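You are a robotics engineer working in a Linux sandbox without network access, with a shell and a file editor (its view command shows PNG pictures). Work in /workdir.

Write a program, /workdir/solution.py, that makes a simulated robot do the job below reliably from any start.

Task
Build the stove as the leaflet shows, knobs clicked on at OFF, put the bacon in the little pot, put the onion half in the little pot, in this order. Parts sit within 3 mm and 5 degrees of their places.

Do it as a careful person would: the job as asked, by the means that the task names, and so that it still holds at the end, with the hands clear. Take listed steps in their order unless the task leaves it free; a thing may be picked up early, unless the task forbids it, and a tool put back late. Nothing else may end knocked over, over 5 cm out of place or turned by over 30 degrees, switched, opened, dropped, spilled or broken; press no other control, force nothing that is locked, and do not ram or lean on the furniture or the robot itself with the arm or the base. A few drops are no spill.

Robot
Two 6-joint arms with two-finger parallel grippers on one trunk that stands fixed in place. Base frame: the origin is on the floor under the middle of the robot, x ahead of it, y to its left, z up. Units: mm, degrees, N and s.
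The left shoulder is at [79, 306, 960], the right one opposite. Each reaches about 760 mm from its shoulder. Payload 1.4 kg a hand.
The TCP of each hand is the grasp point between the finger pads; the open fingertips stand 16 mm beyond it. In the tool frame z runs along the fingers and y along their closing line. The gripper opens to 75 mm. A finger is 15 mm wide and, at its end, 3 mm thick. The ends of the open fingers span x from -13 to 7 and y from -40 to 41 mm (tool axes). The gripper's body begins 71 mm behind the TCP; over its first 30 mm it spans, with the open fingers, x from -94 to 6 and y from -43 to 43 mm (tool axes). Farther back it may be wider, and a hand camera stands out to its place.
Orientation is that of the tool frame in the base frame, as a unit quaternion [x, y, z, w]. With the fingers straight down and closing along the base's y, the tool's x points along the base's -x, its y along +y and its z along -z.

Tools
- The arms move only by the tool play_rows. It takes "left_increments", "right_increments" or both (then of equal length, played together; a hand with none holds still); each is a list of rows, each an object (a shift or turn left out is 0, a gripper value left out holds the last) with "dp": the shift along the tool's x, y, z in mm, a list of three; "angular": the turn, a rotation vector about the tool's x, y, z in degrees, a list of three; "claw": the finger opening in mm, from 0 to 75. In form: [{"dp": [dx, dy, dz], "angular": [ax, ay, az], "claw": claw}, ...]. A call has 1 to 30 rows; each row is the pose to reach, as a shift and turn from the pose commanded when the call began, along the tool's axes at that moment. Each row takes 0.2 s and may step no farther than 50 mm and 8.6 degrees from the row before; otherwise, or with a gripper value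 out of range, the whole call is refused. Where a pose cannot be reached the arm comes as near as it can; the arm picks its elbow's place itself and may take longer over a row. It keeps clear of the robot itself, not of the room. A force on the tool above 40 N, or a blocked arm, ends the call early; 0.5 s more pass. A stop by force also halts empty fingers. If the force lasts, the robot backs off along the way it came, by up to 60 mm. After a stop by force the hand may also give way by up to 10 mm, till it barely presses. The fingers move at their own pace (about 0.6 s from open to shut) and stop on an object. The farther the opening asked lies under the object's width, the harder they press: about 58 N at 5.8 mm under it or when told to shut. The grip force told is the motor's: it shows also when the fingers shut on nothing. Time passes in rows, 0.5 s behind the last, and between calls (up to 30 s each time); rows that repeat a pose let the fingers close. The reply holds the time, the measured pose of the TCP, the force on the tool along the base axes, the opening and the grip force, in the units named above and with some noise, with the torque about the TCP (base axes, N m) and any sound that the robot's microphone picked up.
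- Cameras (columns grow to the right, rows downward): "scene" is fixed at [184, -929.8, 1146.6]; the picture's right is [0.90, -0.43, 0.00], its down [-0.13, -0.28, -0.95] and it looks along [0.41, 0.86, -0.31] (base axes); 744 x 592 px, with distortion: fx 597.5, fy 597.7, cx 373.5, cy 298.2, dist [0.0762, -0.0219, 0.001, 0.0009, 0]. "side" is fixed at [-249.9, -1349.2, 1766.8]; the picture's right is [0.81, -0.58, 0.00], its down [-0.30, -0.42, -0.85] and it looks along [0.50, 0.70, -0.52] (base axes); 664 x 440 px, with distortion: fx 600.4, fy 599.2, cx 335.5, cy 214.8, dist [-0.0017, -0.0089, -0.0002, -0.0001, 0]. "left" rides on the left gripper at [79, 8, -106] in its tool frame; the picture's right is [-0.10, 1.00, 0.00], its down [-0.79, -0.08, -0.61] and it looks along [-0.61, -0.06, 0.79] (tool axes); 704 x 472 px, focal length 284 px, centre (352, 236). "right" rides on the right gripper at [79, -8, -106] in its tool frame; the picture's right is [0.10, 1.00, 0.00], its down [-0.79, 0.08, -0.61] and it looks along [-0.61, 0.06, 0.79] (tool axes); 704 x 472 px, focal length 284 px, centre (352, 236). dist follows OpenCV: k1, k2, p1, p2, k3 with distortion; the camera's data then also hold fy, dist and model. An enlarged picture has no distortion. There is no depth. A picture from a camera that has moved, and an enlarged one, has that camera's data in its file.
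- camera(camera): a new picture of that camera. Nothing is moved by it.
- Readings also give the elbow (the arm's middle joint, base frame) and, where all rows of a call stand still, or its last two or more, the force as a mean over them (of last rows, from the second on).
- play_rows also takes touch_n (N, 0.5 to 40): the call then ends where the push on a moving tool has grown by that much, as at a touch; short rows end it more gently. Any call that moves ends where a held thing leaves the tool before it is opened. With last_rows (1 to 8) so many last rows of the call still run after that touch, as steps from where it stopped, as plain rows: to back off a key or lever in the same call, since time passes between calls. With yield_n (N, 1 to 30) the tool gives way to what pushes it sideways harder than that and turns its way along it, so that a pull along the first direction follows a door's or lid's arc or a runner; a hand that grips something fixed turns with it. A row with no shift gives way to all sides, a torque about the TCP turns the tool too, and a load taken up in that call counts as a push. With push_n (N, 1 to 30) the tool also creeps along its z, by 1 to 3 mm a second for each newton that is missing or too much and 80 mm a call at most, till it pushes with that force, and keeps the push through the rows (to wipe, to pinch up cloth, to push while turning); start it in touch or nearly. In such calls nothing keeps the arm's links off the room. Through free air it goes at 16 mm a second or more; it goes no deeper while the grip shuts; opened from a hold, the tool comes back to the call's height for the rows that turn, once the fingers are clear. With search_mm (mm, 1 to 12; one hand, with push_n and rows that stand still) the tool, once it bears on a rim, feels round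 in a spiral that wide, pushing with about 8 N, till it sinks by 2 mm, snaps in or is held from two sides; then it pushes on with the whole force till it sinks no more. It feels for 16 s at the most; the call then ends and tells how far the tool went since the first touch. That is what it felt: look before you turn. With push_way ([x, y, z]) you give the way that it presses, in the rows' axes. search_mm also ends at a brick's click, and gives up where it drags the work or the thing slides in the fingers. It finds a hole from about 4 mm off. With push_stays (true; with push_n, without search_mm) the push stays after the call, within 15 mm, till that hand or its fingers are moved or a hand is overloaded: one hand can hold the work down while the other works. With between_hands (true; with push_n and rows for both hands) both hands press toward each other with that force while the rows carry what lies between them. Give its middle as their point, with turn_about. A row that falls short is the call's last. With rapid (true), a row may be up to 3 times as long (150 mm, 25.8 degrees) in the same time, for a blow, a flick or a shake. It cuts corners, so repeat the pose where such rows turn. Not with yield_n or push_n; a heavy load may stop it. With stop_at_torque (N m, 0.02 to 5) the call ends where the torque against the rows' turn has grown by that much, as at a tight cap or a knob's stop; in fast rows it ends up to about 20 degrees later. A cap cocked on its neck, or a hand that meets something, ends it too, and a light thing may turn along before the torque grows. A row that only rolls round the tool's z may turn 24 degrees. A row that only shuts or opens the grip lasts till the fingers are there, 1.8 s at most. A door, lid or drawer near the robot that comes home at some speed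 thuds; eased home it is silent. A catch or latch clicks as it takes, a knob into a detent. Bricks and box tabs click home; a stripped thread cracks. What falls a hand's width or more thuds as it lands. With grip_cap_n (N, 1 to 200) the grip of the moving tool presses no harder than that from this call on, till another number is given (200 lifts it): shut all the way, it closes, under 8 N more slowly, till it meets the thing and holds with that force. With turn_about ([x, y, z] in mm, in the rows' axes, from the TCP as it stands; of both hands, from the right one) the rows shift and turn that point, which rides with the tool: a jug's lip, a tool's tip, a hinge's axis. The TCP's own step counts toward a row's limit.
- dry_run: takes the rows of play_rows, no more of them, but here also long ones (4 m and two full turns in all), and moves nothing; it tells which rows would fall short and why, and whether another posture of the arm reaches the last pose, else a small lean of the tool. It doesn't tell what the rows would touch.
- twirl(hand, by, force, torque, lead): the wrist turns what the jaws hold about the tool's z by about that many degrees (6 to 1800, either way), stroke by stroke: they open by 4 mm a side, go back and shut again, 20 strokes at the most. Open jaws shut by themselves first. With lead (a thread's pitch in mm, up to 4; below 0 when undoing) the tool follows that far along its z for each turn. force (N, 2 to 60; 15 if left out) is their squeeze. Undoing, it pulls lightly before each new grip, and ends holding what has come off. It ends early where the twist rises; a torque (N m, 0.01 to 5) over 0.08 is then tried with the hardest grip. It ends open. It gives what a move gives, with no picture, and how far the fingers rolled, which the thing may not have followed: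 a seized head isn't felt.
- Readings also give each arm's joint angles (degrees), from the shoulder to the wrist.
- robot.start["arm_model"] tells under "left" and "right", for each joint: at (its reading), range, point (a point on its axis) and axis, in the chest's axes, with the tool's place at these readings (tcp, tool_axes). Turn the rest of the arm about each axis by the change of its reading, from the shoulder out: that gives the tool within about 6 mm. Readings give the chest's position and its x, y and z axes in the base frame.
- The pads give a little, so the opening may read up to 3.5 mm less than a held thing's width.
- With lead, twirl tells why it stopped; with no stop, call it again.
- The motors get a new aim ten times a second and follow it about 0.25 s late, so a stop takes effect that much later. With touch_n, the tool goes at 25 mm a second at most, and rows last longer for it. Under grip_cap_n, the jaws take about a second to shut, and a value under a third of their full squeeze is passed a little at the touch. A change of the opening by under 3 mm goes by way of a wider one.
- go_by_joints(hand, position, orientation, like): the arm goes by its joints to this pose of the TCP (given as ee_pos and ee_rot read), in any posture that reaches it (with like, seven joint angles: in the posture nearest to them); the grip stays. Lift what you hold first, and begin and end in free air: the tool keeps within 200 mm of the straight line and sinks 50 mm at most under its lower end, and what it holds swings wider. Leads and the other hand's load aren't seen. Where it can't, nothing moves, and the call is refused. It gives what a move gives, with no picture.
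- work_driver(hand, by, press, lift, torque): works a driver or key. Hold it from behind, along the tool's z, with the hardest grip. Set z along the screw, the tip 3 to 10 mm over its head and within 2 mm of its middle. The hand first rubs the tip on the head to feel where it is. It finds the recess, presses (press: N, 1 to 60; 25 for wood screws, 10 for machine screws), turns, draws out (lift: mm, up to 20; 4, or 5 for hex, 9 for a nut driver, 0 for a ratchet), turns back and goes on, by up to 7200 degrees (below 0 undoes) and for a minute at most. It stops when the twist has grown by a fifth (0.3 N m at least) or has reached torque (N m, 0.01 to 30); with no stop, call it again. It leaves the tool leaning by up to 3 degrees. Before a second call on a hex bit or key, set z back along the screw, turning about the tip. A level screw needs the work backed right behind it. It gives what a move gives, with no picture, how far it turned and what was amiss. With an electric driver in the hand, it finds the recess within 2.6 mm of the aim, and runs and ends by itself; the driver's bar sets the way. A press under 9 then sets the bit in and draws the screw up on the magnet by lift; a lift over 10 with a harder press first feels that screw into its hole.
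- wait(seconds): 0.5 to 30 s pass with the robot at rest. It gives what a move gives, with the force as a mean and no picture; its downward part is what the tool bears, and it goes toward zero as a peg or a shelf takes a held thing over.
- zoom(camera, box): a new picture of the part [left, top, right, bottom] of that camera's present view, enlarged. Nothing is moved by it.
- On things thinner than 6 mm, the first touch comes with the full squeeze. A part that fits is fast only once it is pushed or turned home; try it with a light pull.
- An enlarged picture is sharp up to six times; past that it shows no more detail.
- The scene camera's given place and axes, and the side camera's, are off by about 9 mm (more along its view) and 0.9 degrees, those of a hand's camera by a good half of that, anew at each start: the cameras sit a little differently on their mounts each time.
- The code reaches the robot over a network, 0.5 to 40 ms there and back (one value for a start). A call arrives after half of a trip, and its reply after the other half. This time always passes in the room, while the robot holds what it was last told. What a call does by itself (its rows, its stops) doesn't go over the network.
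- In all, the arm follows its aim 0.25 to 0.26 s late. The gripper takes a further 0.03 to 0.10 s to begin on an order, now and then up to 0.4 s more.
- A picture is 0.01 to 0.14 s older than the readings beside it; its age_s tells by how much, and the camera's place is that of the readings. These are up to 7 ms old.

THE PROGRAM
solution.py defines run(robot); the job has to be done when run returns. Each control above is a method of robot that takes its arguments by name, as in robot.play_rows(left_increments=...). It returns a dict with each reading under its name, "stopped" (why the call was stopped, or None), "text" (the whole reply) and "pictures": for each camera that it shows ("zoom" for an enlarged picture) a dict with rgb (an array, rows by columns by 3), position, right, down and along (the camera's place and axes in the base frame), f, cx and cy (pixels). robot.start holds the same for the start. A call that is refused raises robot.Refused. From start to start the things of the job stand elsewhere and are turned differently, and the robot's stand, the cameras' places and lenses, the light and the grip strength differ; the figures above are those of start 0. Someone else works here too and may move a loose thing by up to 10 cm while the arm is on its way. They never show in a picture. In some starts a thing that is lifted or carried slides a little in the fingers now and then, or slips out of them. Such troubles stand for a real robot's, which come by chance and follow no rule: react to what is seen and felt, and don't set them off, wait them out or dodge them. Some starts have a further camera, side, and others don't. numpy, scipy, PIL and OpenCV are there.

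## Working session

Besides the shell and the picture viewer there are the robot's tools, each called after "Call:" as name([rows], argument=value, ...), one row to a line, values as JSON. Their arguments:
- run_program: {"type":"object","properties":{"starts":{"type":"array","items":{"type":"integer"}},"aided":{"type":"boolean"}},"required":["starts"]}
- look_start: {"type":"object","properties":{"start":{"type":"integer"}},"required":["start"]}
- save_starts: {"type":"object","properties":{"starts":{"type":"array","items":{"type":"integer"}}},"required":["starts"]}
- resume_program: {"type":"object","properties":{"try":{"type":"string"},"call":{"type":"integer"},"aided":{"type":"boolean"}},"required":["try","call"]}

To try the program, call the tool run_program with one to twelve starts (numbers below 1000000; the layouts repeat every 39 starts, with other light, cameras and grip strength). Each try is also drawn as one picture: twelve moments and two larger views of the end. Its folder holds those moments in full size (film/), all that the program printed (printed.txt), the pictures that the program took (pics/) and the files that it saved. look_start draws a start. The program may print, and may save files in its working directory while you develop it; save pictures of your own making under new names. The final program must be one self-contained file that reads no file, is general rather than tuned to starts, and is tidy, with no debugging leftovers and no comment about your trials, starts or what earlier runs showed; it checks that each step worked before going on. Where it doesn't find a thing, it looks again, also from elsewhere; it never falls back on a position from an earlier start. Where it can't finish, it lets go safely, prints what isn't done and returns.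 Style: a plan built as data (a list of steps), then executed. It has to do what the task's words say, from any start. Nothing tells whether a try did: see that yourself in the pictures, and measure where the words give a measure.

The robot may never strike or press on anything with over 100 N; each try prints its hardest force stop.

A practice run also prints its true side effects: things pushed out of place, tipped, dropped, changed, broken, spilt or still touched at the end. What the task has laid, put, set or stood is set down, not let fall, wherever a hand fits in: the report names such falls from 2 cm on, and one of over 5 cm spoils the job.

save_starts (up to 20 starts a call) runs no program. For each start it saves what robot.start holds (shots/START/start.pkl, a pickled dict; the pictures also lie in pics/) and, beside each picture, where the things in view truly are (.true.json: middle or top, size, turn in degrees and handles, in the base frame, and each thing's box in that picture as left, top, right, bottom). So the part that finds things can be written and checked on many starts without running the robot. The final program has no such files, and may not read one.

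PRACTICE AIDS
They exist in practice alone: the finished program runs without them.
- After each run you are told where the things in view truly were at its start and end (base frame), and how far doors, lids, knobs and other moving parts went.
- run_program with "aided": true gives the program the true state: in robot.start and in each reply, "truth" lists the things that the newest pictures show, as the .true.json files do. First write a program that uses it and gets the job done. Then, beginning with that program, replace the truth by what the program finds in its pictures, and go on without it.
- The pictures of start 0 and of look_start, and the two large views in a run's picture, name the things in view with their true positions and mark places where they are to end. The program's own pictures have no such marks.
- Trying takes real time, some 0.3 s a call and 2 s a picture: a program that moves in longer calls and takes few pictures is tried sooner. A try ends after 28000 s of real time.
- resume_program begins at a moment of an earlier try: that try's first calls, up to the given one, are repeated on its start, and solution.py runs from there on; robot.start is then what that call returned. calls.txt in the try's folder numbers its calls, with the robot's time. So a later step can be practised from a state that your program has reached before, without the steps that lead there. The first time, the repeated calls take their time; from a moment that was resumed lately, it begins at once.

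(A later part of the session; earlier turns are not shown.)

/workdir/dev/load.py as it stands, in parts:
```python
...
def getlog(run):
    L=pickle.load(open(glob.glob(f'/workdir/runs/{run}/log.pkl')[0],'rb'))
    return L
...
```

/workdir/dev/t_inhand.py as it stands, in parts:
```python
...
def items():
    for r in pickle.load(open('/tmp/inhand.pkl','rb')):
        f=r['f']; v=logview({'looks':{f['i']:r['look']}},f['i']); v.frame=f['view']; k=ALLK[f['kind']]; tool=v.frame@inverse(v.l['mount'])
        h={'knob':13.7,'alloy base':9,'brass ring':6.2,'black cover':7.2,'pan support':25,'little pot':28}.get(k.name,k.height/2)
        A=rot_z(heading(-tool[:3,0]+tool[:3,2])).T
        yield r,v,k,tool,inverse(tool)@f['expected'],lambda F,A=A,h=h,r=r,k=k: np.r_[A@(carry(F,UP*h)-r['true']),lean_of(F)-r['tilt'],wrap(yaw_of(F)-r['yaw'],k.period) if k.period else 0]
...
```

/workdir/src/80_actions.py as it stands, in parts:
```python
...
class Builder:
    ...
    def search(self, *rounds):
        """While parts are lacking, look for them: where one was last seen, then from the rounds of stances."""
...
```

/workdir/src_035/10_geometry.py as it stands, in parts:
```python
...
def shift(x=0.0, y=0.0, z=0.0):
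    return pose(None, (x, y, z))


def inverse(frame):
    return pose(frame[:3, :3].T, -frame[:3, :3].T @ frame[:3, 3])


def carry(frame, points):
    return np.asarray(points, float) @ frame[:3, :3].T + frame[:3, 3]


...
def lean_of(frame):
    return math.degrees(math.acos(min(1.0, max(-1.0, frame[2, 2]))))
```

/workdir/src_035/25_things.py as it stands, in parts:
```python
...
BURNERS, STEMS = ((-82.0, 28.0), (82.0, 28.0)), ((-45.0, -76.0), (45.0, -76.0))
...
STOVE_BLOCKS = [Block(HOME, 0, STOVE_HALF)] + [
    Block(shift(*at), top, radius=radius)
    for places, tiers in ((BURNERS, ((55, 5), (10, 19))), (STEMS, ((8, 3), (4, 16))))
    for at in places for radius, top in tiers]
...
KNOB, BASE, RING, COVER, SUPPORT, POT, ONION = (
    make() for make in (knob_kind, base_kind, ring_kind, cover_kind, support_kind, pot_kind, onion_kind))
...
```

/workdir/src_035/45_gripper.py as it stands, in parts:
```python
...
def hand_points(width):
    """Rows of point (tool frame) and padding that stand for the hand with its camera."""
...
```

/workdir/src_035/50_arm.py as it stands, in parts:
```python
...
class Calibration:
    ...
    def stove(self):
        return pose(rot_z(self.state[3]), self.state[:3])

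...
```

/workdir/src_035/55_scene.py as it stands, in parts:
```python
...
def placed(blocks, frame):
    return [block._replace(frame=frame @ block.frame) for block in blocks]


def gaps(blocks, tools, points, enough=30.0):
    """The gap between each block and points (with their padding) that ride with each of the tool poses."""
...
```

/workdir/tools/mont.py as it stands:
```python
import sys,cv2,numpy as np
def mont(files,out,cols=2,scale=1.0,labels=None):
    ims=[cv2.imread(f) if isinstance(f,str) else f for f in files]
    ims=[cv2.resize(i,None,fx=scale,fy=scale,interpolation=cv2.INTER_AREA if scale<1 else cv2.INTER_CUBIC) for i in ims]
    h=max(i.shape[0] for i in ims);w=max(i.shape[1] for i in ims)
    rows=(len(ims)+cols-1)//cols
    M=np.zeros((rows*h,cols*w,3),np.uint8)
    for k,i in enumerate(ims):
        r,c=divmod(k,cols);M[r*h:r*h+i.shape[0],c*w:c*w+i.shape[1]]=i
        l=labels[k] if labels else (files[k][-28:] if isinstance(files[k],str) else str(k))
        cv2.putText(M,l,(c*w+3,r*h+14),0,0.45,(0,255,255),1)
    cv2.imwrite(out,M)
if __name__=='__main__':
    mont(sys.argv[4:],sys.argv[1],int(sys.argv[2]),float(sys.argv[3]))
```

View /workdir/view/f.png

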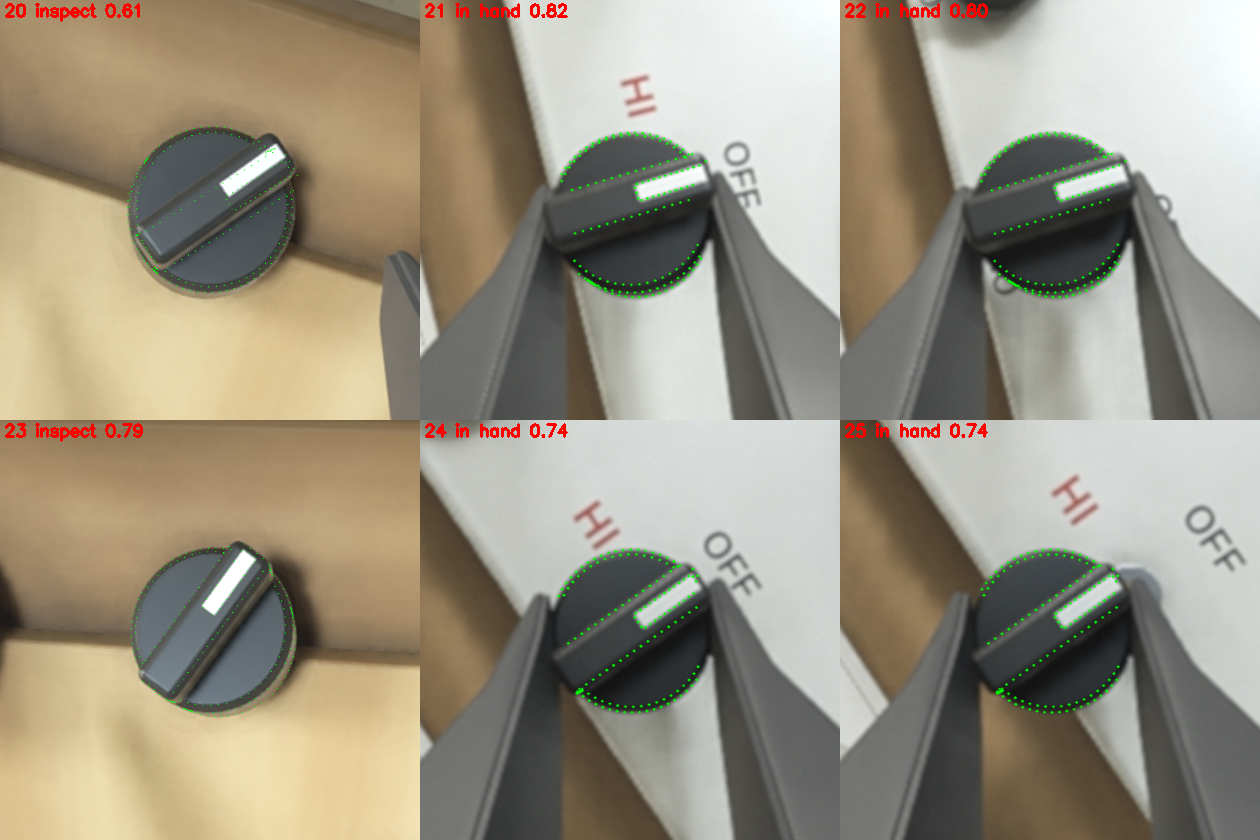

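View /workdir/runs/038_start197/film/06_164s.png

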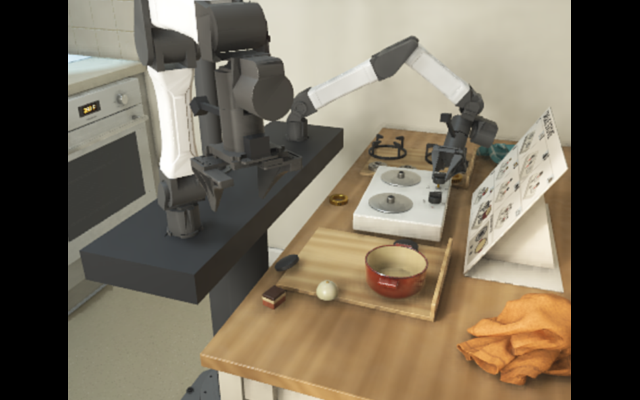

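```bash
cd /workdir; export OMP_NUM_THREADS=1 OPENBLAS_NUM_THREADS=1; cat dev/load.py; cat > dev/t_197.py <<'E'
exec(open('/workdir/dev/load.py').read())
L=getlog('038_start197')
f19=[f for f in L['fits'] if f['i']==19][-1]; stove=f19['others'][0][1]; k1=f19['frame']
for i in (21,22,24,25,26):
    f=[f for f in L['fits'] if f['i']==i][-1]; tool=L['looks'][i]['tool']; grip=inverse(tool)@f['frame']
    seat=stove@shift(*STEMS[1],3.3)
    for up in (8,5.5,0):
        t=shift(z=up)@seat@inverse(grip)
        pts=hand_points(31)
        b=placed(STOVE_BLOCKS,stove)+placed(KNOB.blocks,k1)
        g=gaps(b,t[None],pts,enough=30.)[:,0]
        print(i,up,'tilt',round(180-lean_of(t),1),g.round(1))
    print(' grip',grip[:3,3].round(1), 'cam', carry(inverse(stove)@t,[87,8,-111]).round(0))
E
python dev/t_197.py
```

```text
import glob,sys,pickle,time
from collections import Counter
sys.path[:0]=['/workdir/tools','/workdir/dev']
for _f in sorted(glob.glob('/workdir/src/*.py')):
    exec(compile(open(_f).read(),_f,'exec'))
np.set_printoptions(precision=2,suppress=True,linewidth=200)
from mont import mont
def draw(view,bodies,others=(),img=None,col=(0,255,0),k=1,r=1):
    im=cv2.resize(view.rgb[...,::-1],None,fx=k,fy=k,interpolation=cv2.INTER_CUBIC) if img is None else img
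    rows=view.contour(bodies,others)
    for p in view.project(rows[:,:3]): cv2.circle(im,tuple(np.round(((p+.5)*k-.5)*16).astype(int)),int(16*r),col,-1,cv2.LINE_AA,4)
    return im
def crop(view,im,frame,rad,k=1,out=460):
    c=carry(inverse(view.frame),frame[:3,3]); p=view.pixels(c)*k; s=rad*view.f/c[2]*k
    M=np.array([[out/2/s,0,out/2-p[0]*out/2/s],[0,out/2/s,out/2-p[1]*out/2/s]])
    return cv2.warpAffine(im,M,(out,out),flags=cv2.INTER_AREA if s>out/2 else cv2.INTER_CUBIC)
exec(open('/workdir/dev/debug.py').read())
def getlog(run):
    L=pickle.load(open(glob.glob(f'/workdir/runs/{run}/log.pkl')[0],'rb'))
    return L
def logview(L,i):
    l=L['looks'][i]; p=dict(l['pic'],rgb=cv2.imdecode(l['pic']['rgb'],1)); v=View(p,l['frame']); v.blind=gripper_mask(v,l['frame']@inverse(l['mount']),l['width']); v.angles=l['angles']; v.index=i; v.l=l; return v
class FakeRobot:
    def __init__(s,start): s.start=start
NAMES={'alloy ring base':BASE,'bacon':BACON,'black flame cover':COVER,'brass flame ring':RING,'little pot':POT,'onion half':ONION,'pan support':SUPPORT,'stove knob':KNOB}
def truth(s):
    from lay import things
    return things(s%39)
def survey_views(s,calibrated=True):
    L=getlog(f'009_start{s}'); cal=Calibration(); arms={h:Arm(FakeRobot(L['start']),h,cal) for h in SIDES}
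    if calibrated:
        cal.state=L['state'].copy(); cal.covariance=L['cov'].copy(); cal.errors(1)[3]=0; cal.errors(-1)[3]=0
    V=[]
    for i,l in enumerate(L['looks']):
        v=logview(L,i); v.arm=arms[l['h']]; v.arm.place(v); V.append(v)
    return cal,arms,V
def replay_survey(run,n=14):
    """calibrate on the first n looks of a log; gives scene, views"""
    L=getlog(run); cal=Calibration(); arms={h:Arm(FakeRobot(L['start']),h,cal) for h in SIDES}; V=[]
    for i,l in enumerate(L['looks'][:n]):
        v=logview(L,i); v.arm=arms[l['h']]; v.arm.place(v); V.append(v)
    sc=Scene(cal); found=[(find_stove(v),v) for v in V[:4]]
    fit,v=max(found,key=lambda p:(p[0].score-.3)*p[0].count); cal.put_stove(fit.frame); cal.absorb(v,fit)
    for i in (4,5,6,0,1,2,3,11,12,13,7,8,9,10):
        v=V[i]; cal.moved(v.arm.side,math.inf); v.arm.place(v); f=fit_stove(sc,v)
        if f.score>.5: cal.absorb(v,f)
    for s in (1,-1): cal.moved(s,math.inf)
    for v in V: v.arm.place(v)
    return sc,V
21 8 tilt 45.1 [-1.5 30.  30.  29.1 30.  30.  30.   9.5 11.5 30. ]
21 5.5 tilt 45.1 [-3.7 30.  30.  29.  30.  30.  30.   7.5 11.5 30. ]
21 0 tilt 45.1 [-7.1 30.  30.  27.3 30.  30.  30.   7.5 11.3 30. ]
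 grip [-7.1  0.  17.7] cam [ 71. -71. 161.]
22 8 tilt 44.9 [-1.3 30.  30.  29.3 30.  30.  30.   9.5 11.5 30. ]
22 5.5 tilt 44.9 [-3.4 30.  30.  29.2 30.  30.  30.   7.5 11.5 30. ]
22 0 tilt 44.9 [-7.1 30.  30.  27.7 30.  30.  30.   7.5 11.3 30. ]
 grip [-7.1  0.1 17.8] cam [ 71. -71. 161.]
24 8 tilt 36.4 [18.4 30.  30.  30.  30.  30.  30.  15.4 11.3 30. ]
24 5.5 tilt 36.4 [15.9 30.  30.  30.  30.  30.  30.  12.9 11.3 30. ]
24 0 tilt 36.4 [10.4 30.  30.  30.  30.  30.  30.   7.4 11.3 30. ]
 grip [-10.5  -0.4  22.4] cam [ 49. -71. 169.]
25 8 tilt 36.4 [18.4 30.  30.  30.  30.  30.  30.  15.4 11.2 30. ]
25 5.5 tilt 36.4 [15.9 30.  30.  30.  30.  30.  30.  12.9 11.2 30. ]
25 0 tilt 36.4 [10.4 30.  30.  30.  30.  30.  30.   7.5 11.2 30. ]
 grip [-10.5  -0.5  22.5] cam [ 48. -71. 169.]
26 8 tilt 36.5 [18.7 30.  30.  30.  30.  30.  30.  15.7 11.2 30. ]
26 5.5 tilt 36.5 [16.2 30.  30.  30.  30.  30.  30.  13.2 11.2 30. ]
26 0 tilt 36.5 [10.7 30.  30.  30.  30.  30.  30.   7.7 11.2 30. ]
 grip [-10.7  -0.4  22.6] cam [ 49. -71. 169.]
```

```bash
cd /workdir; export OMP_NUM_THREADS=1 OPENBLAS_NUM_THREADS=1; cat > dev/t_197b.py <<'E'
exec(open('/workdir/dev/load.py').read())
L=getlog('038_start197')
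print([ (j['range']) for j in L['start']['arm_model']['left']['joints']] if 'joints' in L['start']['arm_model']['left'] else L['start']['arm_model']['left'])
for f in L['follow']:
    if 190<f['clock']<262: print(round(f['clock']),f['held'],'want',f['want'][1:5].round(1),'got',f['got'][1:5].round(1),'order',f['order'][1:5].round(1),'path',f['path'][-1][1:5].round(1),'trim',f['trim'][1:5].round(1),f['force'])
E
python dev/t_197b.py
```

```text
{'at': [-22.23, 6.6, 0.0, 93.31, 80.4, 90.51, -21.42], 'range': [[-148.0, 173.0], [-88.0, 118.0], [0.0, 0.0], [2.0, 175.0], [-88.0, 88.0], [2.0, 178.0], [-118.0, 118.0]], 'point': [[60.0, 300.0, -40.9], [78.5, 307.5, 0.0], [78.5, 307.5, 0.0], [106.6, 319.0, 262.2], [339.6, 414.2, 279.2], [375.8, 429.0, 205.0], [338.9, 414.3, 169.9]], 'axis': [[0.0, 0.0, -1.0], [-0.3783, 0.9257, 0.0], [0.0, 0.0, 0.0], [-0.3783, 0.9257, 0.0], [-0.3783, 0.9257, 0.0], [0.9257, 0.3783, -0.0055], [0.0084, -0.0061, 0.9999]], 'slides': [False, False, False, False, False, False, False], 'tcp': [293.8, 414.5, 39.3], 'tool_axes': [[-0.9999, -0.0141, 0.0084], [-0.014, 0.9999, 0.0062], [-0.0084, 0.0061, -0.9999]]}
191 None want [38.3 88.7 35.4 82.4] got [38.4 88.5 35.6 82.5] order [39.6 89.3 34.7 83.1] path [38.  90.3 42.5 80.8] trim [0. 0. 0. 0.] [1.1, 0.1, 1.9]
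196 None want [ 40.4 101.2  17.5  80.9] got [ 40.4 101.   17.6  80.9] order [ 41.6 100.3  16.8  80.2] path [ 40.1 102.7  24.6  79.5] trim [0. 0. 0. 0.] [-1.5, 3.8, 1.4]
204 knob want [59.1 57.8 77.1 60.9] got [59.2 58.  74.2 61.4] order [60.5 58.4 76.4 61.5] path [58.9 59.4 83.6 59.4] trim [0. 0. 0. 0.] [-1.7, 0.4, 1.2]
206 knob want [61.3 56.4 75.3 61.4] got [61.6 56.1 73.5 61.4] order [62.7 55.5 76.2 61.3] path [61.2 57.9 82.5 59.9] trim [0. 0. 0. 0.] [-7.9, -1.0, 0.9]
207 knob want [61.6 56.1 75.8 61.6] got [61.6 55.6 73.8 61.5] order [61.4 56.  76.7 62.1] path [61.5 57.5 82.8 60. ] trim [0. 0. 0. 0.] [1.9, 1.4, -1.9]
208 knob want [61.7 55.6 76.3 61.5] got [61.6 55.7 73.8 61.5] order [61.5 55.5 78.6 61.4] path [61.6 57.  83.2 60. ] trim [0.  0.  1.4 0. ] [0.4, 0.5, -1.2]
209 knob want [61.6 55.7 76.3 61.5] got [61.6 55.8 73.9 61.5] order [61.4 55.5 80.1 61.4] path [61.6 57.1 83.2 60. ] trim [0.  0.  2.9 0. ] [-0.8, -1.4, -1.3]
210 knob want [61.6 55.8 76.3 61.5] got [61.6 55.8 73.9 61.5] order [61.4 55.6 81.6 61.4] path [61.6 57.1 83.1 60. ] trim [0.  0.  4.4 0. ] [-1.2, -1.1, -2.2]
212 knob want [64.4 56.5 72.2 61.5] got [62.9 56.3 73.5 60.2] order [65.8 57.1 77.5 61.4] path [64.3 57.8 79.1 60. ] trim [0.  0.  5.9 0. ] [-5.5, -0.2, 7.3]
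214 knob want [64.8 56.7 71.7 61.5] got [63.  56.2 73.5 59.9] order [66.2 57.3 77.  62. ] path [64.7 58.  78.6 60. ] trim [0.  0.  5.9 0. ] [-4.5, 2.2, 7.0]
215 knob want [60.9 54.1 77.8 59.9] got [60.7 54.5 74.  59.7] order [59.1 53.2 84.6 59.8] path [60.9 55.5 84.6 58.4] trim [0.  0.  5.9 0. ] [-3.0, -1.5, -3.6]
217 knob want [59.7 58.8 74.9 61.6] got [59.8 58.6 74.8 61.6] order [57.9 59.4 81.7 62.2] path [60.2 60.  81.7 60.2] trim [0.  0.  5.9 0. ] [4.6, 0.4, -2.8]
220 knob want [62.7 59.3 73.1 61.6] got [61.8 59.2 74.1 60.8] order [64.1 59.9 78.4 61.5] path [63.  60.4 80.  60.1] trim [0.  0.  5.9 0. ] [-5.9, 0.6, 5.0]
221 knob want [63.1 59.5 72.6 61.6] got [62.  59.4 74.2 60.2] order [64.5 60.1 77.8 62.2] path [63.4 60.6 79.4 60.1] trim [0.  0.  5.9 0. ] [-1.0, 0.3, 5.1]
223 knob want [59.6 57.4 78.6 60.2] got [59.4 57.5 74.7 60. ] order [57.8 56.5 85.4 60.1] path [59.9 58.5 85.4 58.8] trim [0.  0.  5.9 0. ] [-1.6, -1.9, -4.9]
225 knob want [60.8 57.  75.9 61.4] got [61.3 56.3 73.8 61.3] order [62.2 56.1 82.7 62. ] path [61.2 58.  82.6 60. ] trim [0.  0.  5.9 0. ] [-8.6, -1.8, -1.4]
226 knob want [61.3 56.3 76.6 61.3] got [61.3 56.  74.1 61.3] order [61.1 56.1 83.4 61.2] path [61.7 57.3 83.3 59.9] trim [0.  0.  5.9 0. ] [-2.2, -0.9, -1.5]
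226 knob want [61.3 56.  76.8 61.3] got [61.2 56.2 74.  61.3] order [61.1 55.8 85.1 61.2] path [61.7 57.  83.6 59.9] trim [0.  0.  7.4 0. ] [-6.9, -1.3, -3.0]
228 knob want [61.2 56.2 76.6 61.3] got [61.3 56.2 74.1 61.3] order [61.  56.1 85.7 61.2] path [61.7 57.2 83.4 59.9] trim [0.  0.  8.9 0. ] [-5.5, -1.6, -2.7]
229 knob want [61.3 56.2 76.7 61.3] got [61.3 56.1 74.2 61.3] order [61.1 56.  87.2 61.2] path [61.7 57.1 83.4 59.9] trim [ 0.   0.  10.5  0. ] [-4.2, -1.1, -2.8]
232 knob want [64.1 56.8 72.5 61.3] got [62.5 56.7 73.9 60.3] order [63.9 56.7 84.5 61.2] path [64.4 57.8 79.3 59.9] trim [ 0.  0. 12.  0.] [-9.3, -2.0, 1.8]
235 knob want [64.5 57.  71.9 61.3] got [62.6 57.3 73.8 59.3] order [64.3 56.8 83.9 61.2] path [64.8 57.9 78.8 59.9] trim [ 0.  0. 12.  0.] [-12.3, -2.1, 1.2]
248 None want [55.1 43.3 84.9 59.1] got [55.4 43.4 71.7 59.1] order [56.6 42.4 85.5 59.1] path [55.4 44.2 91.9 57.8] trim [0. 0. 0. 0.] [-9.9, -2.7, -4.1]
254 None want [27.5 78.8 60.6 91.2] got [27.6 78.2 60.9 91.2] order [26.1 79.5 59.9 91.8] path [27.8 79.7 67.9 89.5] trim [0. 0. 0. 0.] [3.9, -1.2, 0.7]
257 None want [44.6 50.4 66.8 91.2] got [44.6 49.9 67.1 91.1] order [43.  51.1 66.1 91.2] path [45.  51.3 74.2 89.5] trim [0. 0. 0. 0.] [6.5, -0.4, 1.9]
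```

```bash
cd /workdir; export OMP_NUM_THREADS=1 OPENBLAS_NUM_THREADS=1; cat > dev/t_j4.py <<'E'
exec(open('/workdir/dev/load.py').read())
rows=[]
for p in sorted(glob.glob('/workdir/runs/03*/log.pkl')+glob.glob('/workdir/runs/02[6-9]*/log.pkl')):
    try: L=pickle.load(open(p,'rb'))
    except Exception as e: continue
    for f in L['follow']:
        off=f['path'][-1]-f['want']
        rows.append((p.split('/')[3],f['h'],f['clock'],f['held'],f['want'],f['got'],off))
pickle.dump(rows,open('/workdir/view/j4.pkl','wb'))
print(len(rows))
hi=[r for r in rows if r[5][3]+r[6][3]>77]
hi.sort(key=lambda r:-(r[5][3]+r[6][3]))
seen=set()
for r in hi:
    key=(r[0],r[1],round(r[5][4]/8),round(r[5][5]/8))
    if key in seen: continue
    seen.add(key)
    print(r[0],r[1],round(r[2]),r[3],'true',(r[5]+r[6])[3:].round(1),'off',r[6][3].round(1),'behind',(r[4]-r[5])[3].round(1))
    if len(seen)>45: break
E
python dev/t_j4.py
```

```text
16072
038_start167 right 550 None true [89.2 90.  -1.3] off 4.1 behind -0.4
030_start19 left 444 None true [88.9 92.2 32.6] off 4.2 behind 0.1
029_start11 right 509 None true [88.7 90.1 -1.2] off 3.9 behind -0.1
034_start89 right 545 None true [88.7 89.8 -1.2] off 3.8 behind -0.2
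038_start192 right 95 None true [88.6 91.4 -1.4] off 3.6 behind -0.3
028_start11 right 602 None true [88.4 90.3 -0.7] off 3.2 behind -0.4
029_start15 right 86 None true [88.3 90.3  0.1] off 2.9 behind -0.6
034_start93 right 88 None true [88.2 90.3  0.1] off 3.0 behind -0.5
034_start86 left 630 None true [88.2 88.4 11.6] off 2.9 behind -0.2
028_start10 right 413 None true [88.2 90.5  0.6] off 3.3 behind -0.1
034_start100 right 105 None true [88.1 91.5 -1.2] off 3.0 behind -0.4
032_start61 right 105 None true [88.1 91.2 -1.3] off 2.7 behind -0.6
035_start88 right 434 None true [88.1 90.6  0.9] off 3.2 behind -0.1
038_start194 left 521 bacon true [ 88.   97.4 -44.5] off 1.9 behind -1.1
029_start11 right 79 None true [87.9 90.9 -1.1] off 2.8 behind -0.4
031_start22 right 97 None true [87.8 91.1 -1. ] off 2.8 behind -0.3
038_start167 right 106 None true [87.8 91.1 -1.1] off 2.9 behind -0.1
034_start89 right 79 None true [87.8 91.  -0.9] off 2.8 behind -0.3
034_start89 right 153 None true [87.7 90.8 -1.4] off 2.8 behind -0.2
033_start65 right 570 None true [87.7 90.5  0.7] off 2.6 behind -0.3
028_start11 right 528 None true [87.6 90.3 -0.3] off 3.0 behind 0.3
030_start19 left 685 None true [87.6 89.6 -0. ] off 4.2 behind 0.1
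035_start88 right 87 None true [87.6 90.3  0.5] off 2.5 behind -0.3
028_start11 right 94 None true [87.4 90.9 -1.1] off 2.6 behind -0.1
038_start199 right 573 None true [87.4 90.2 -0.1] off 1.7 behind -1.0
031_start26 right 93 None true [87.3 90.3  0.7] off 2.3 behind -0.3
032_start43 right 638 None true [87.3 90.9  0.2] off 1.8 behind -0.8
027_start4 right 88 None true [87.2 90.9 -0.6] off 1.5 behind -1.0
030_start19 right 603 None true [87.1 90.6  0.7] off 1.4 behind -1.0
030_start18 right 597 None true [87.1 90.   0.4] off 2.2 behind -0.2
034_start86 left 551 None true [86.9 89.7 -0.4] off 3.1 behind -0.1
035_start82 right 456 None true [86.8 90.9  0.3] off 1.8 behind -0.3
035_start82 right 638 None true [86.7 91.2  0.2] off 1.7 behind -0.3
028_start11 right 576 None true [ 86.7  93.4 -20.4] off 3.4 behind 1.2
033_start56 left 511 None true [ 86.7  87.3 -33. ] off 1.3 behind -0.6
038_start197 left 280 None true [86.6 89.7 -0.2] off 7.1 behind 0.3
034_start96 right 624 None true [86.6 89.7  0.3] off 1.5 behind -0.4
031_start23 right 542 None true [86.4 86.2  1.1] off -0.6 behind -0.2
032_start53 right 37 None true [86.2 90.2  0.3] off -0.1 behind -1.2
038_start196 right 34 None true [86.1 89.2 -1.2] off 0.2 behind -1.1
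033_start41 right 67 None true [86.  90.7  1.9] off 0.0 behind -1.0
037_start107 right 37 None true [86.  90.2 -0. ] off -0.1 behind -1.0
037_start146 left 12 None true [85.9 90.1 -0.1] off -0.1 behind -1.0
035_start92 right 37 None true [85.9 90.2  0. ] off -0.1 behind -0.9
038_start194 left 12 None true [85.8 89.8 -0.3] off -0.2 behind -0.9
029_start14 right 36 None true [85.8 90.1 -0.2] off -0.1 behind -0.8
```

```bash
cd /workdir; python - <<'E'
import cv2,numpy as np,pickle
a=[cv2.imread('/workdir/runs/038_start197/film/'+n) for n in ('06_164s.png','07_207s.png','08_245s.png')]
b=[cv2.resize(i[20:240,370:540],None,fx=2.8,fy=2.8,interpolation=cv2.INTER_CUBIC) for i in a]
cv2.imwrite('/workdir/view/g.png',np.hstack(b))
rows=pickle.load(open('/workdir/view/j4.pkl','rb'))
np.set_printoptions(precision=1,suppress=True,linewidth=200)
hi=[r for r in rows if r[5][3]+r[6][3]>66 and abs(r[5][4]+r[6][4]-90)>14]
hi.sort(key=lambda r:-(r[5][3]+r[6][3]))
seen=set()
for r in hi:
    key=(r[0],r[1],round(r[5][4]/8),round(r[5][5]/8))
    if key in seen: continue
    seen.add(key)
    print(r[0],r[1],round(r[2]),r[3],'true',(r[5]+r[6])[3:].round(1),'off',r[6][3].round(1),'behind',(r[4]-r[5])[3:].round(1))
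    if len(seen)>45: break
E
```

```text
033_start41 left 365 None true [84.6 74.2 24.6] off 6.9 behind [ 5.4 -0.1  0.1]
028_start12 right 600 None true [ 84.6 111.3 -26.7] off -1.6 behind [-0.  -0.2  0.1]
028_start12 right 598 bacon true [ 84.6 110.4 -26.6] off -1.6 behind [-0.7 -0.2 -0. ]
030_start41 left 360 None true [84.6 72.8 23.1] off 7.0 behind [ 7.9 -0.   0.1]
035_start80 left 424 None true [84.4 74.1 24.4] off 6.8 behind [ 6.3 -0.1  0. ]
029_start2 left 389 None true [84.1 73.6 24.8] off 6.7 behind [ 8.1 -0.   0. ]
034_start94 right 152 None true [ 83.  108.7 -76.8] off -2.9 behind [-0.8  0.1  0.1]
038_start197 left 217 knob true [81.6 60.2 50.8] off 6.8 behind [ 0.1  0.  -0.1]
030_start41 left 203 None true [81.5 58.  52.7] off 6.6 behind [ 4.8  0.  -0. ]
038_start197 left 215 knob true [80.8 58.1 50.9] off 6.8 behind [3.8 0.3 0.1]
030_start41 left 192 knob true [80.5 60.  51.4] off 6.3 behind [ 3.3 -0.2  0.1]
035_start117 right 202 None true [  79.1   50.4 -107.6] off -2.9 behind [-0.3 -0.3  0. ]
028_start0 right 152 None true [  78.8   53.9 -107.6] off -2.8 behind [ 0.5  0.1 -0.2]
027_start4 left 23 None true [ 78.2  74.9 -35.1] off -0.2 behind [-0.   0.1  0.1]
038_start199 left 23 None true [ 78.2  75.1 -35. ] off -0.5 behind [-0.2 -0.1  0.1]
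032_start43 left 24 None true [ 78.   75.2 -34.8] off -0.3 behind [ 0.2 -0.1 -0.1]
035_start92 left 144 None true [ 78.   74.6 -34.8] off 1.4 behind [-0.1  0.1  0.3]
033_start62 left 211 None true [77.9 63.8 77.4] off 0.7 behind [-0.1 -0.   0. ]
035_start117 right 190 None true [  77.8   53.5 -106.1] off -2.9 behind [ 0.1  0.  -0. ]
035_start80 left 23 None true [ 77.8  74.2 -37.3] off 7.9 behind [-0.3 -0.3 -0. ]
035_start82 left 24 None true [ 77.6  75.2 -34.7] off -0.5 behind [ 0.4 -0.1 -0.2]
035_start156 right 156 None true [  77.2   49.9 -106.5] off -3.0 behind [ 0.1  0.1 -0.1]
034_start94 right 141 knob true [ 77.1 109.1 -77.5] off -2.9 behind [ 0.  -0.2  0. ]
030_start55 right 44 None true [ 76.6  74.7 -35.1] off -2.1 behind [-0.3 -0.1  0.2]
034_start94 right 45 None true [ 76.6  74.9 -35. ] off -1.8 behind [-0.4 -0.   0.1]
033_start51 right 44 None true [ 76.5  74.8 -35. ] off -0.8 behind [-0.2 -0.1  0.3]
030_start51 right 44 None true [ 76.5  74.5 -34.9] off -0.7 behind [-0.3  0.2  0.2]
030_start19 left 23 None true [ 76.5  74.5 -37. ] off 4.4 behind [-0.5 -0.2  0.1]
028_start12 right 43 None true [ 76.4  75.  -34.8] off -0.6 behind [-0.1  0.1  0.1]
034_start117 right 159 None true [  76.1   53.6 -104.9] off -2.7 behind [ 0.6  0.  -0.2]
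032_start40 left 23 None true [ 76.   74.9 -35.3] off -2.2 behind [0.2 0.1 0.2]
033_start62 right 44 None true [ 75.9  74.7 -34.9] off 0.4 behind [0.3 0.  0.1]
027_start7 left 23 None true [ 75.9  74.9 -35.3] off 1.5 behind [ 0.2 -0.1  0.1]
031_start23 right 44 None true [ 75.9  74.9 -34.9] off 0.5 behind [ 0.2 -0.1  0. ]
032_start53 left 24 None true [ 75.5  74.4 -35.5] off 1.7 behind [0.2 0.2 0.2]
035_start85 left 23 None true [ 75.5  74.8 -35.5] off 1.3 behind [ 0.6 -0.   0.3]
035_start85 left 153 None true [ 75.4 109.7  90.6] off 0.8 behind [-0.2 -0.   0. ]
035_start79 left 23 None true [ 75.4  74.5 -35.2] off -2.3 behind [0.4 0.1 0.1]
034_start79 left 23 None true [ 75.3  74.6 -35.2] off -2.4 behind [0.3 0.1 0.1]
035_start92 left 24 None true [ 75.3  74.6 -35.5] off 1.7 behind [0.3 0.1 0.3]
038_start170 left 23 None true [ 75.1  74.9 -35.1] off 1.4 behind [ 0.5 -0.2 -0.1]
031_start23 left 217 None true [75.  62.8 76.6] off 0.7 behind [-0.1 -0.1  0. ]
029_start14 left 23 None true [ 75.   74.6 -35.5] off 1.2 behind [ 0.3 -0.   0.3]
032_start60 left 24 None true [ 74.9  74.9 -35.1] off 3.0 behind [ 0.4 -0.3 -0.2]
035_start88 left 23 None true [ 74.9  74.4 -36.7] off 3.1 behind [ 0.  -0.   0.1]
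031_start21 left 23 None true [ 74.8  74.7 -35.3] off 2.9 behind [ 0.3 -0.   0. ]
```

```bash
cd /workdir; cat > dev/t_probes.py <<'E'
import glob,re,sys,collections
stats=collections.defaultdict(list)
for pat in sys.argv[1:]:
  for p in sorted(glob.glob(f'/workdir/runs/{pat}/dbg.txt')):
    cur=None; final=None
    def flush():
        global cur
        if cur and cur['z'] and cur['final']: stats[cur['kind']].append(cur)
        cur=None
    for l in open(p):
        if l.startswith(' leg'): final='final True' in l; tilt=float(re.search(r'tilt (\S+)',l)[1])
        if 'gripped' in l: flush(); cur=dict(run=p.split('/')[3],kind=None,z=[],final=final,tilt=tilt,end='',open=True,true='')
        if cur is None: continue
        m=re.match(r'\s+in hand #\d+ ([a-z ]+) [-\d]',l)
        if m and cur['open']: cur['kind']=m[1]; cur['z'].append(None)
        m=re.match(r'\s+lowered \[(.*?)\]',l)
        if m and cur['open'] and cur['z']: cur['z'][-1]=[float(x) for x in m[1].split()][2]
        if l.startswith('TROUBLE'): cur['open']=False; cur['end']+=l[8:].strip()[-26:]+';'
        if l.startswith('STEP'): flush()
    flush()
for k,v in stats.items():
    if k in('little pot','bacon','onion half',None): continue
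    print(k,len(v),collections.Counter(len(c['z']) for c in v))
    for c in v:
        if len(c['z'])>2 or ('sit right' in c['end'] or 'click' in c['end']): print('   ',c['run'],'tilt',c['tilt'],c['z'],c['end'])
E
python dev/t_probes.py '03*' '02[6-9]*'
```

```text
knob 184 Counter({1: 154, 2: 24, 3: 6})
    030_start41 tilt 36.0 [7.9, 1.65] the knob did not click;
    035_start117 tilt 41.0 [9.87, 11.72, 0.66] 
    035_start156 tilt 41.0 [9.67, 10.0, 0.03] 
    037_start146 tilt 47.0 [9.64, 8.39, -0.18] 
    037_start68 tilt 50.0 [9.45, 8.83, 0.54] 
    038_start185 tilt 50.0 [10.28, 8.39, -0.66] 
    038_start197 tilt 36.0 [8.56, 5.51] the knob did not click;
    038_start197 tilt 36.0 [8.58, 7.43, 9.03] ot get there: out of reach;ot get there: out of reach;
alloy base 177 Counter({1: 167, 2: 7, 3: 3})
    035_start117 tilt 50.0 [8.91, 9.17, -1.04] 
    035_start156 tilt 44.0 [10.8, 10.24, -0.03] 
    038_start195 tilt 44.0 [12.09, 9.84, -0.81] 
brass ring 177 Counter({1: 167, 2: 6, 3: 3, 6: 1})
    032_start78 tilt 53.0 [4.61, -1.17] ss ring does not sit right;
    035_start156 tilt 44.0 [4.47, 4.48, 0.71] 
    037_start107 tilt 50.0 [5.08, 3.33, 1.11] 
    037_start146 tilt 50.0 [4.46, 3.61, -1.46] 
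    038_start195 tilt 53.0 [5.08, 4.99, 3.83, 6.2, 5.85, 6.37] ss ring does not sit right;
black cover 181 Counter({1: 153, 2: 26, 6: 1, 3: 1})
    033_start41 tilt 36.0 [-1.36] k cover does not sit right;
    035_start79 tilt 50.0 [4.15, 3.93, 4.21, 3.84, 4.12, 3.81] k cover does not sit right;
    035_start84 tilt 47.0 [-0.43] k cover does not sit right;
    037_start68 tilt 53.0 [4.59, 4.32, 2.29] 
    027_start2 tilt 8.0 [3.72, 0.23] k cover does not sit right;
    028_start2 tilt 16.0 [2.96] k cover does not sit right;
    028_start2 tilt 36.0 [-1.05] k cover does not sit right;
    028_start2 tilt 0.0 [3.23, 0.02] k cover does not sit right;
pan support 174 Counter({1: 173, 2: 1})
```

```bash
cd /workdir; cat >> dev/t_probes.py <<'E'
print()
for lo,hi in((0,15),(15,30),(30,39),(39,45),(45,60)):
    print(lo,hi,{k:dict(sorted(collections.Counter(len(c['z']) for c in v if lo<=c['tilt']<hi).items())) for k,v in stats.items() if k in('knob','alloy base','brass ring','black cover','pan support')})
E
python dev/t_probes.py '03*' '02[6-9]*' | tail -6; cat src/10_geometry.py | sed -n 1,95p
```

```text
0 15 {'knob': {1: 72, 2: 4}, 'alloy base': {1: 73}, 'brass ring': {1: 50}, 'black cover': {1: 22, 2: 9}, 'pan support': {1: 65, 2: 1}}
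15 30 {'knob': {1: 55, 2: 8}, 'alloy base': {1: 69, 2: 1}, 'brass ring': {1: 79}, 'black cover': {1: 65, 2: 13}, 'pan support': {1: 75}}
30 39 {'knob': {1: 21, 2: 8, 3: 1}, 'alloy base': {1: 7}, 'brass ring': {1: 17, 2: 2}, 'black cover': {1: 28, 2: 2}, 'pan support': {1: 22}}
39 45 {'knob': {1: 5, 2: 3, 3: 2}, 'alloy base': {1: 10, 2: 1, 3: 2}, 'brass ring': {1: 11, 2: 1, 3: 1}, 'black cover': {1: 15, 2: 1}, 'pan support': {}}
45 60 {'knob': {1: 1, 2: 1, 3: 3}, 'alloy base': {1: 8, 2: 5, 3: 1}, 'brass ring': {1: 10, 2: 3, 3: 2, 6: 1}, 'black cover': {1: 23, 2: 1, 3: 1, 6: 1}, 'pan support': {1: 11}}
# ---------------------------------------------------------------- geometry

UP = np.array([0.0, 0.0, 1.0])


def turn(vector):
    """Rotation matrix of a rotation vector given in degrees."""
    return cv2.Rodrigues(np.radians(np.asarray(vector, float)))[0]


def rot_x(angle):
    c, s = math.cos(math.radians(angle)), math.sin(math.radians(angle))
    return np.array([[1, 0, 0], [0, c, -s], [0, s, c]])


def rot_y(angle):
    c, s = math.cos(math.radians(angle)), math.sin(math.radians(angle))
    return np.array([[c, 0, s], [0, 1, 0], [-s, 0, c]])


def rot_z(angle):
    c, s = math.cos(math.radians(angle)), math.sin(math.radians(angle))
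    return np.array([[c, -s, 0], [s, c, 0], [0, 0, 1]])


def pointing(azimuth, tilt):
    """Tool axes with the fingers down, leant by tilt towards the azimuth and closing across it."""
    return rot_z(azimuth) @ rot_y(180 - tilt)


def turn_of(rotation):
    """Rotation vector, in degrees, of a rotation matrix."""
    return np.degrees(Rotation.from_matrix(rotation).as_rotvec())


def pose(rotation=None, position=None):
    result = np.eye(4)
    if rotation is not None:
        result[:3, :3] = rotation
    if position is not None:
        result[:3, 3] = position
    return result


def shift(x=0.0, y=0.0, z=0.0):
    return pose(None, (x, y, z))


def inverse(frame):
    return pose(frame[:3, :3].T, -frame[:3, :3].T @ frame[:3, 3])


def carry(frame, points):
    return np.asarray(points, float) @ frame[:3, :3].T + frame[:3, 3]


def nudged(frame, step):
    """The frame shifted by step[:3] and turned about its own origin by step[3:], in the outer axes."""
    return pose(turn(step[3:]) @ frame[:3, :3], frame[:3, 3] + step[:3])


def difference(frame, start):
    """The step that nudged() needs to take start to frame."""
    return np.r_[frame[:3, 3] - start[:3, 3], turn_of(frame[:3, :3] @ start[:3, :3].T)]


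def lever(axes, offset):
    """How a point at an offset shifts and turns for each step along and about the axes."""
    return np.block([[axes, np.radians(np.cross(axes.T, offset).T)], [np.zeros((3, 3)), axes]])


def unit(vectors):
    return vectors / np.maximum(np.linalg.norm(vectors, axis=-1, keepdims=True), 1e-9)


def length(vector):
    return float(np.linalg.norm(vector))


def wrap(angle, period=360.0):
    return (angle + period / 2) % period - period / 2


def heading(vector):
    return math.degrees(math.atan2(vector[1], vector[0]))


def yaw_of(frame):
    return heading(frame[:3, 0])


def lean_of(frame):
    return math.degrees(math.acos(min(1.0, max(-1.0, frame[2, 2]))))
```

```bash
cd /workdir; cat src/60_seeing.py
```

```text
# ---------------------------------------------------------------- finding things in pictures

GOOD_FIT, POOR_FIT, NO_FIT = 0.45, 0.36, 0.29
SLID = 1.25


def best_fit(fits):
    return max(fits, key=lambda fit: fit.score, default=Fit(HOME, 0.0, 0, None))


def fit_stove_about(view, frame, turns, reach=60, bodies=((STOVE, HOME),), others=()):
    """The best fit of the stove within reach (mm) of a pose, turned by about one of the angles."""
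    starts = slide(view, bodies, [frame @ pose(rot_z(yaw)) for yaw in turns], reach, others, grain=3, keep=3)
    fits = [refine([view], bodies, start, spread(15, 4), others, reach=8) for _, start in starts]
    return best_fit(fit for fit in fits if fit.count > 100)


def find_stove(view):
    """The best fit of the stove anywhere within reach."""
    places = floor_grid((250, -500), (800, 700), 16)
    origins = np.dstack([places, np.full(places.shape[:2], WORKTOP + STOVE_HEIGHT)])
    turns = [yaw + half for yaw in range(-12, 13, 6) for half in (0, 180)]
    yaws = range(0, 180, 12)
    likely = likely_places(colour_match([view], STOVE_COLOURS, origins, yaws), origins, yaws, 3)
    return best_fit(fit_stove_about(view, frame, turns) for _, frame in likely)


def fit_stove(scene, view):
    """The stove, with the parts that are fast on it, near where it is expected in the view."""
    arm, doubt = view.arm, np.sqrt(np.diag(scene.calibration.doubt(view)))
    fast = [thing for thing in scene.built if thing.kind.name not in (POT.name, *FOOD)]
    bodies = [(STOVE, HOME)] + [(thing.kind.shape, thing.frame) for thing in fast]
    others = scene.bodies(arm.held, *fast) + ([(arm.held.kind.shape, arm.tool @ arm.grip)] if arm.held else [])
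    if doubt[:3].max() > 80:
        return fit_stove_about(view, scene.stove, range(-32, 33, 4), 130, bodies, others)
    if doubt[:3].max() > 8:
        return fit_stove_about(view, scene.stove, range(-8, 9, 4), 60, bodies, others)
    prior = spread(3 * doubt[:3] + 1, 3 * doubt[3:] + 0.4)
    starts = slide(view, bodies, [scene.stove], 4 * doubt[:3].max() + 6, others, grain=2, keep=2)
    fits = [refine([view], bodies, scene.stove, prior, others, 6 if doubt[:3].max() > 3 else 3, start)
            for _, start in starts]
    return best_fit(fit for fit in fits if fit.count > 40)


def fit_near(view, kind, expected, prior, others, tries, reach):
    """The fit of a part that should be at expected; where that is poor, the tries are slid over the view."""
    bodies = [(kind.shape, HOME)]
    fit = refine([view], bodies, expected, prior, others, reach=2.5)
    if fit.score > GOOD_FIT + 0.15:
        return fit
    return best_fit([fit] + [refine([view], bodies, start, 4 * prior, others, reach=2)
                             for _, start in slide(view, bodies, tries, reach, others, keep=4)])


def fit_in_hand(view, kind, tool, grip):
    """The fit of a held part: about as it was gripped, unless it has clearly turned or slid between the pads."""
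    def refined(start, mm, degrees):
        rates = np.kron(np.eye(2), tool[:3, :3]) @ lever(np.eye(3), grip[:3, 3])
        prior = rates @ spread((mm, 0.7, mm), (2.5, degrees, 2.5)) @ rates.T
        return refine([view], bodies, tool @ grip, prior, reach=2.5, start=start)

    def worth(fit):
        return (fit.score - 0.25) * fit.count * (abs((inverse(tool) @ fit.frame @ inverse(grip))[1, 3]) < 3.5)

    bodies = [(kind.shape, HOME)]
    kept = refined(None, 0.6, 2)
    turns = itertools.product((0, -4, 4), sorted(range(-24, 25, 4), key=abs), (0, -4, 4))
    tries = [tool @ pose(turn(angles)) @ grip for angles in turns] if kept.score < GOOD_FIT + 0.2 else [tool @ grip]
    starts = [None] + [start for reach in (3, 14) for _, start in slide(view, bodies, tries, reach, keep=5)]
    slid = max((refined(start, 5, 10) for start in starts), key=worth)
    debug_note("   kept/slid", kept.score, kept.count, slid.score, slid.count, worth(slid) / max(worth(kept), 1))  #DBG
    return slid if worth(slid) > SLID * worth(kept) and slid.score > GOOD_FIT + 0.05 else kept


def fit_handles(views, fit, others, known=None):
    """The pot's fit turned to where its handles show clearly; else turned as known before, or with a poor score."""
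    bodies, fixed = [(POT.shape, HOME)], spread(0.3, (0.2, 0.2, 4))
    fits = [refine(views, bodies, fit.frame @ pose(rot_z(yaw)), fixed, others, reach=2) for yaw in range(0, 180, 6)]
    worths, yaws = np.array([((turned.score - 0.3) * turned.count, yaw_of(turned.frame)) for turned in fits]).T
    best = np.argmax(worths)
    if worths[best] > worths[np.abs(wrap(yaws - yaws[best], 180)) > 10].max() + 8:
        return refine(views, bodies, fits[best].frame, spread(1.5, (0.5, 0.5, 2)), others, reach=1.5)
    if known is not None and length((fit.frame - known)[:2, 3]) < 8:
        return fit._replace(frame=fit.frame @ pose(rot_z(yaw_of(known) - yaw_of(fit.frame))))
    return fit._replace(score=min(fit.score, POOR_FIT))


def find_board(scene, views, side):
    """The best fit of a board on that side of the stove."""
    middle, yaws = scene.stove[:2, 3] + [0, side * 390], range(-8, 9, 2)
    places = floor_grid(middle - 200, middle + 200, 4)
    origins = np.dstack([places, np.full(places.shape[:2], scene.table)])
    prior, others = spread((15, 15, 0.5), (0.1, 0.1, 3)), [(STOVE, scene.stove)]
    return best_fit(refine(views, [(BOARD, HOME)], frame, prior, others, reach=8)
                    for _, frame in likely_places(outline_match(views, BOARD_OUTLINE, origins, yaws), origins, yaws, 8))


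def fit_part(scene, views, kind, frames, reach, others, keep=4):
    """The best fit of a part that rests as one of the frames does, within reach (mm) of there."""
    view, bodies, fits = views[0], [(kind.shape, HOME)], []
    eye = view.frame[:3, 3]
    for _, start in slide(view, bodies, frames, reach, others, grain=1.5, keep=keep):
        height = min(frames, key=lambda frame: np.abs(frame - start)[:3, :3].sum())[2, 3]
        place = eye + (start[:3, 3] - eye) * (height - eye[2]) / (start[2, 3] - eye[2])
        for rest in scene.rests(kind, place, yaw_of(start)):
            if abs(lean_of(rest) - lean_of(start)) < 16:
                place = eye + (start[:3, 3] - eye) * (rest[2, 3] - eye[2]) / (start[2, 3] - eye[2])
                lean, slack = (6.0, 3.0) if lean_of(rest) > 1 else (0.6, 1.0)
                prior = spread((6, 6, slack), (lean, lean, 12 if kind.period else lean))
                fit = refine(views, bodies, pose(rest[:3, :3], place), prior, others, reach=2.5)
                fits.append(fit._replace(score=fit.score - 0.002 * lean))
    return best_fit(fits)


def fit_any_turn(scene, views, kind, place, reach, others):
    """The best fit of a part near a place, however it is turned."""
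    yaws = range(0, kind.period, 15 if kind.radius < 40 else 8) or [0]
    frames = [rest for yaw in yaws for rest in scene.rests(kind, place, yaw)]
    fit = fit_part(scene, views, kind, frames, reach, others, keep=4 if kind.period else 2)
    if kind.period and kind is not POT and fit.score > 0.2:
        frames = [fit.frame @ pose(rot_z(yaw)) for yaw in yaws]
        fit = best_fit([fit, fit_part(scene, views, kind, frames, 2, others)])
    return fit


def fit_askew(view, kind, fit, others):
    """The fit as it is if it is good; else the best one near it, however the part leans."""
    if fit.score > GOOD_FIT + 0.12 or not fit.count:
        return fit
    lean, bodies = math.degrees(math.atan(0.85 * BOARD_HEIGHT / kind.radius)), [(kind.shape, HOME)]
    leans = [turn(rot_z(way)[0] * lean * share) for way in range(0, 360, 30) for share in (0.5, 1.1)]
    yaws = yaw_of(fit.frame) + np.array([0, -7, 7] if kind.period else [0])
    frames = [fit.frame] + [pose(leant @ rot_z(yaw), fit.frame[:3, 3]) for leant in leans for yaw in yaws]
    free = best_fit(refine([view], bodies, start, spread(4, 5), others)
                    for _, start in slide(view, bodies, frames, 10, others, keep=6))
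    return best_fit([fit, free._replace(score=free.score - 0.04)])


def clearest_views(views, kind, place, others):
    """The few views that show most of a part at that place, the best first."""
    def worth(view):
        return len(view.contour([(kind.shape, pose(None, place))], others)) / length(view.frame[:3, 3] - place)

    ranked = sorted(((worth(view), view) for view in views), key=lambda pair: -pair[0])
    return [view for value, view in ranked[:3] if value > 0.4 * ranked[0][0]]


def identify(scene, views, kinds, place, closely=False, itself=None):
    """The best (score, part) near a place for a part that lies in one of these ways."""
    others = [(STOVE, scene.stove)] + [body for body in scene.bodies(itself) if length(body[1][:3, 3] - place) < 220]
    clear, found = clearest_views(views, kinds[0], place, others), [(0.0, Thing(kinds[0], shift(*place)))]
    for kind in kinds if clear else ():
        fit = fit_any_turn(scene, clear, kind, place, 25 if closely else 14, others)
        fit = fit_askew(clear[0], kind, fit, others) if closely else fit
        fit = fit_handles(clear, fit, others) if kind is POT and fit.score > 0.3 else fit
        found.append((fit.score, Thing(kind, fit.frame)))
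    return max(found, key=lambda pair: pair[0])


def find_parts(scene, views, kinds):
    """What may be parts of these kinds, where no known thing is, as (colour match, score, part)."""
    low, high = scene.extent()
    origins = scene.grounded(floor_grid((max(low[0] - 110, 180), low[1] - 230), high + [0, 170], 5))
    found = []
    for match, frame in likely_places(colour_match(views, kinds[0].colours, origins, [0]), origins, [0], 16):
        if len(found) < scene.lacking(kinds[0].name) + 3 and match > 0.1 and not scene.taken(kinds[0], frame):
            found.append((match, *identify(scene, views, kinds, frame[:3, 3])))
            debug_note("candidate", found[-1][2].kind.name, frame[:3, 3], match, found[-1][1], found[-1][2].frame[:3, 3], lean_of(found[-1][2].frame), yaw_of(found[-1][2].frame))  #DBG
    return found
```

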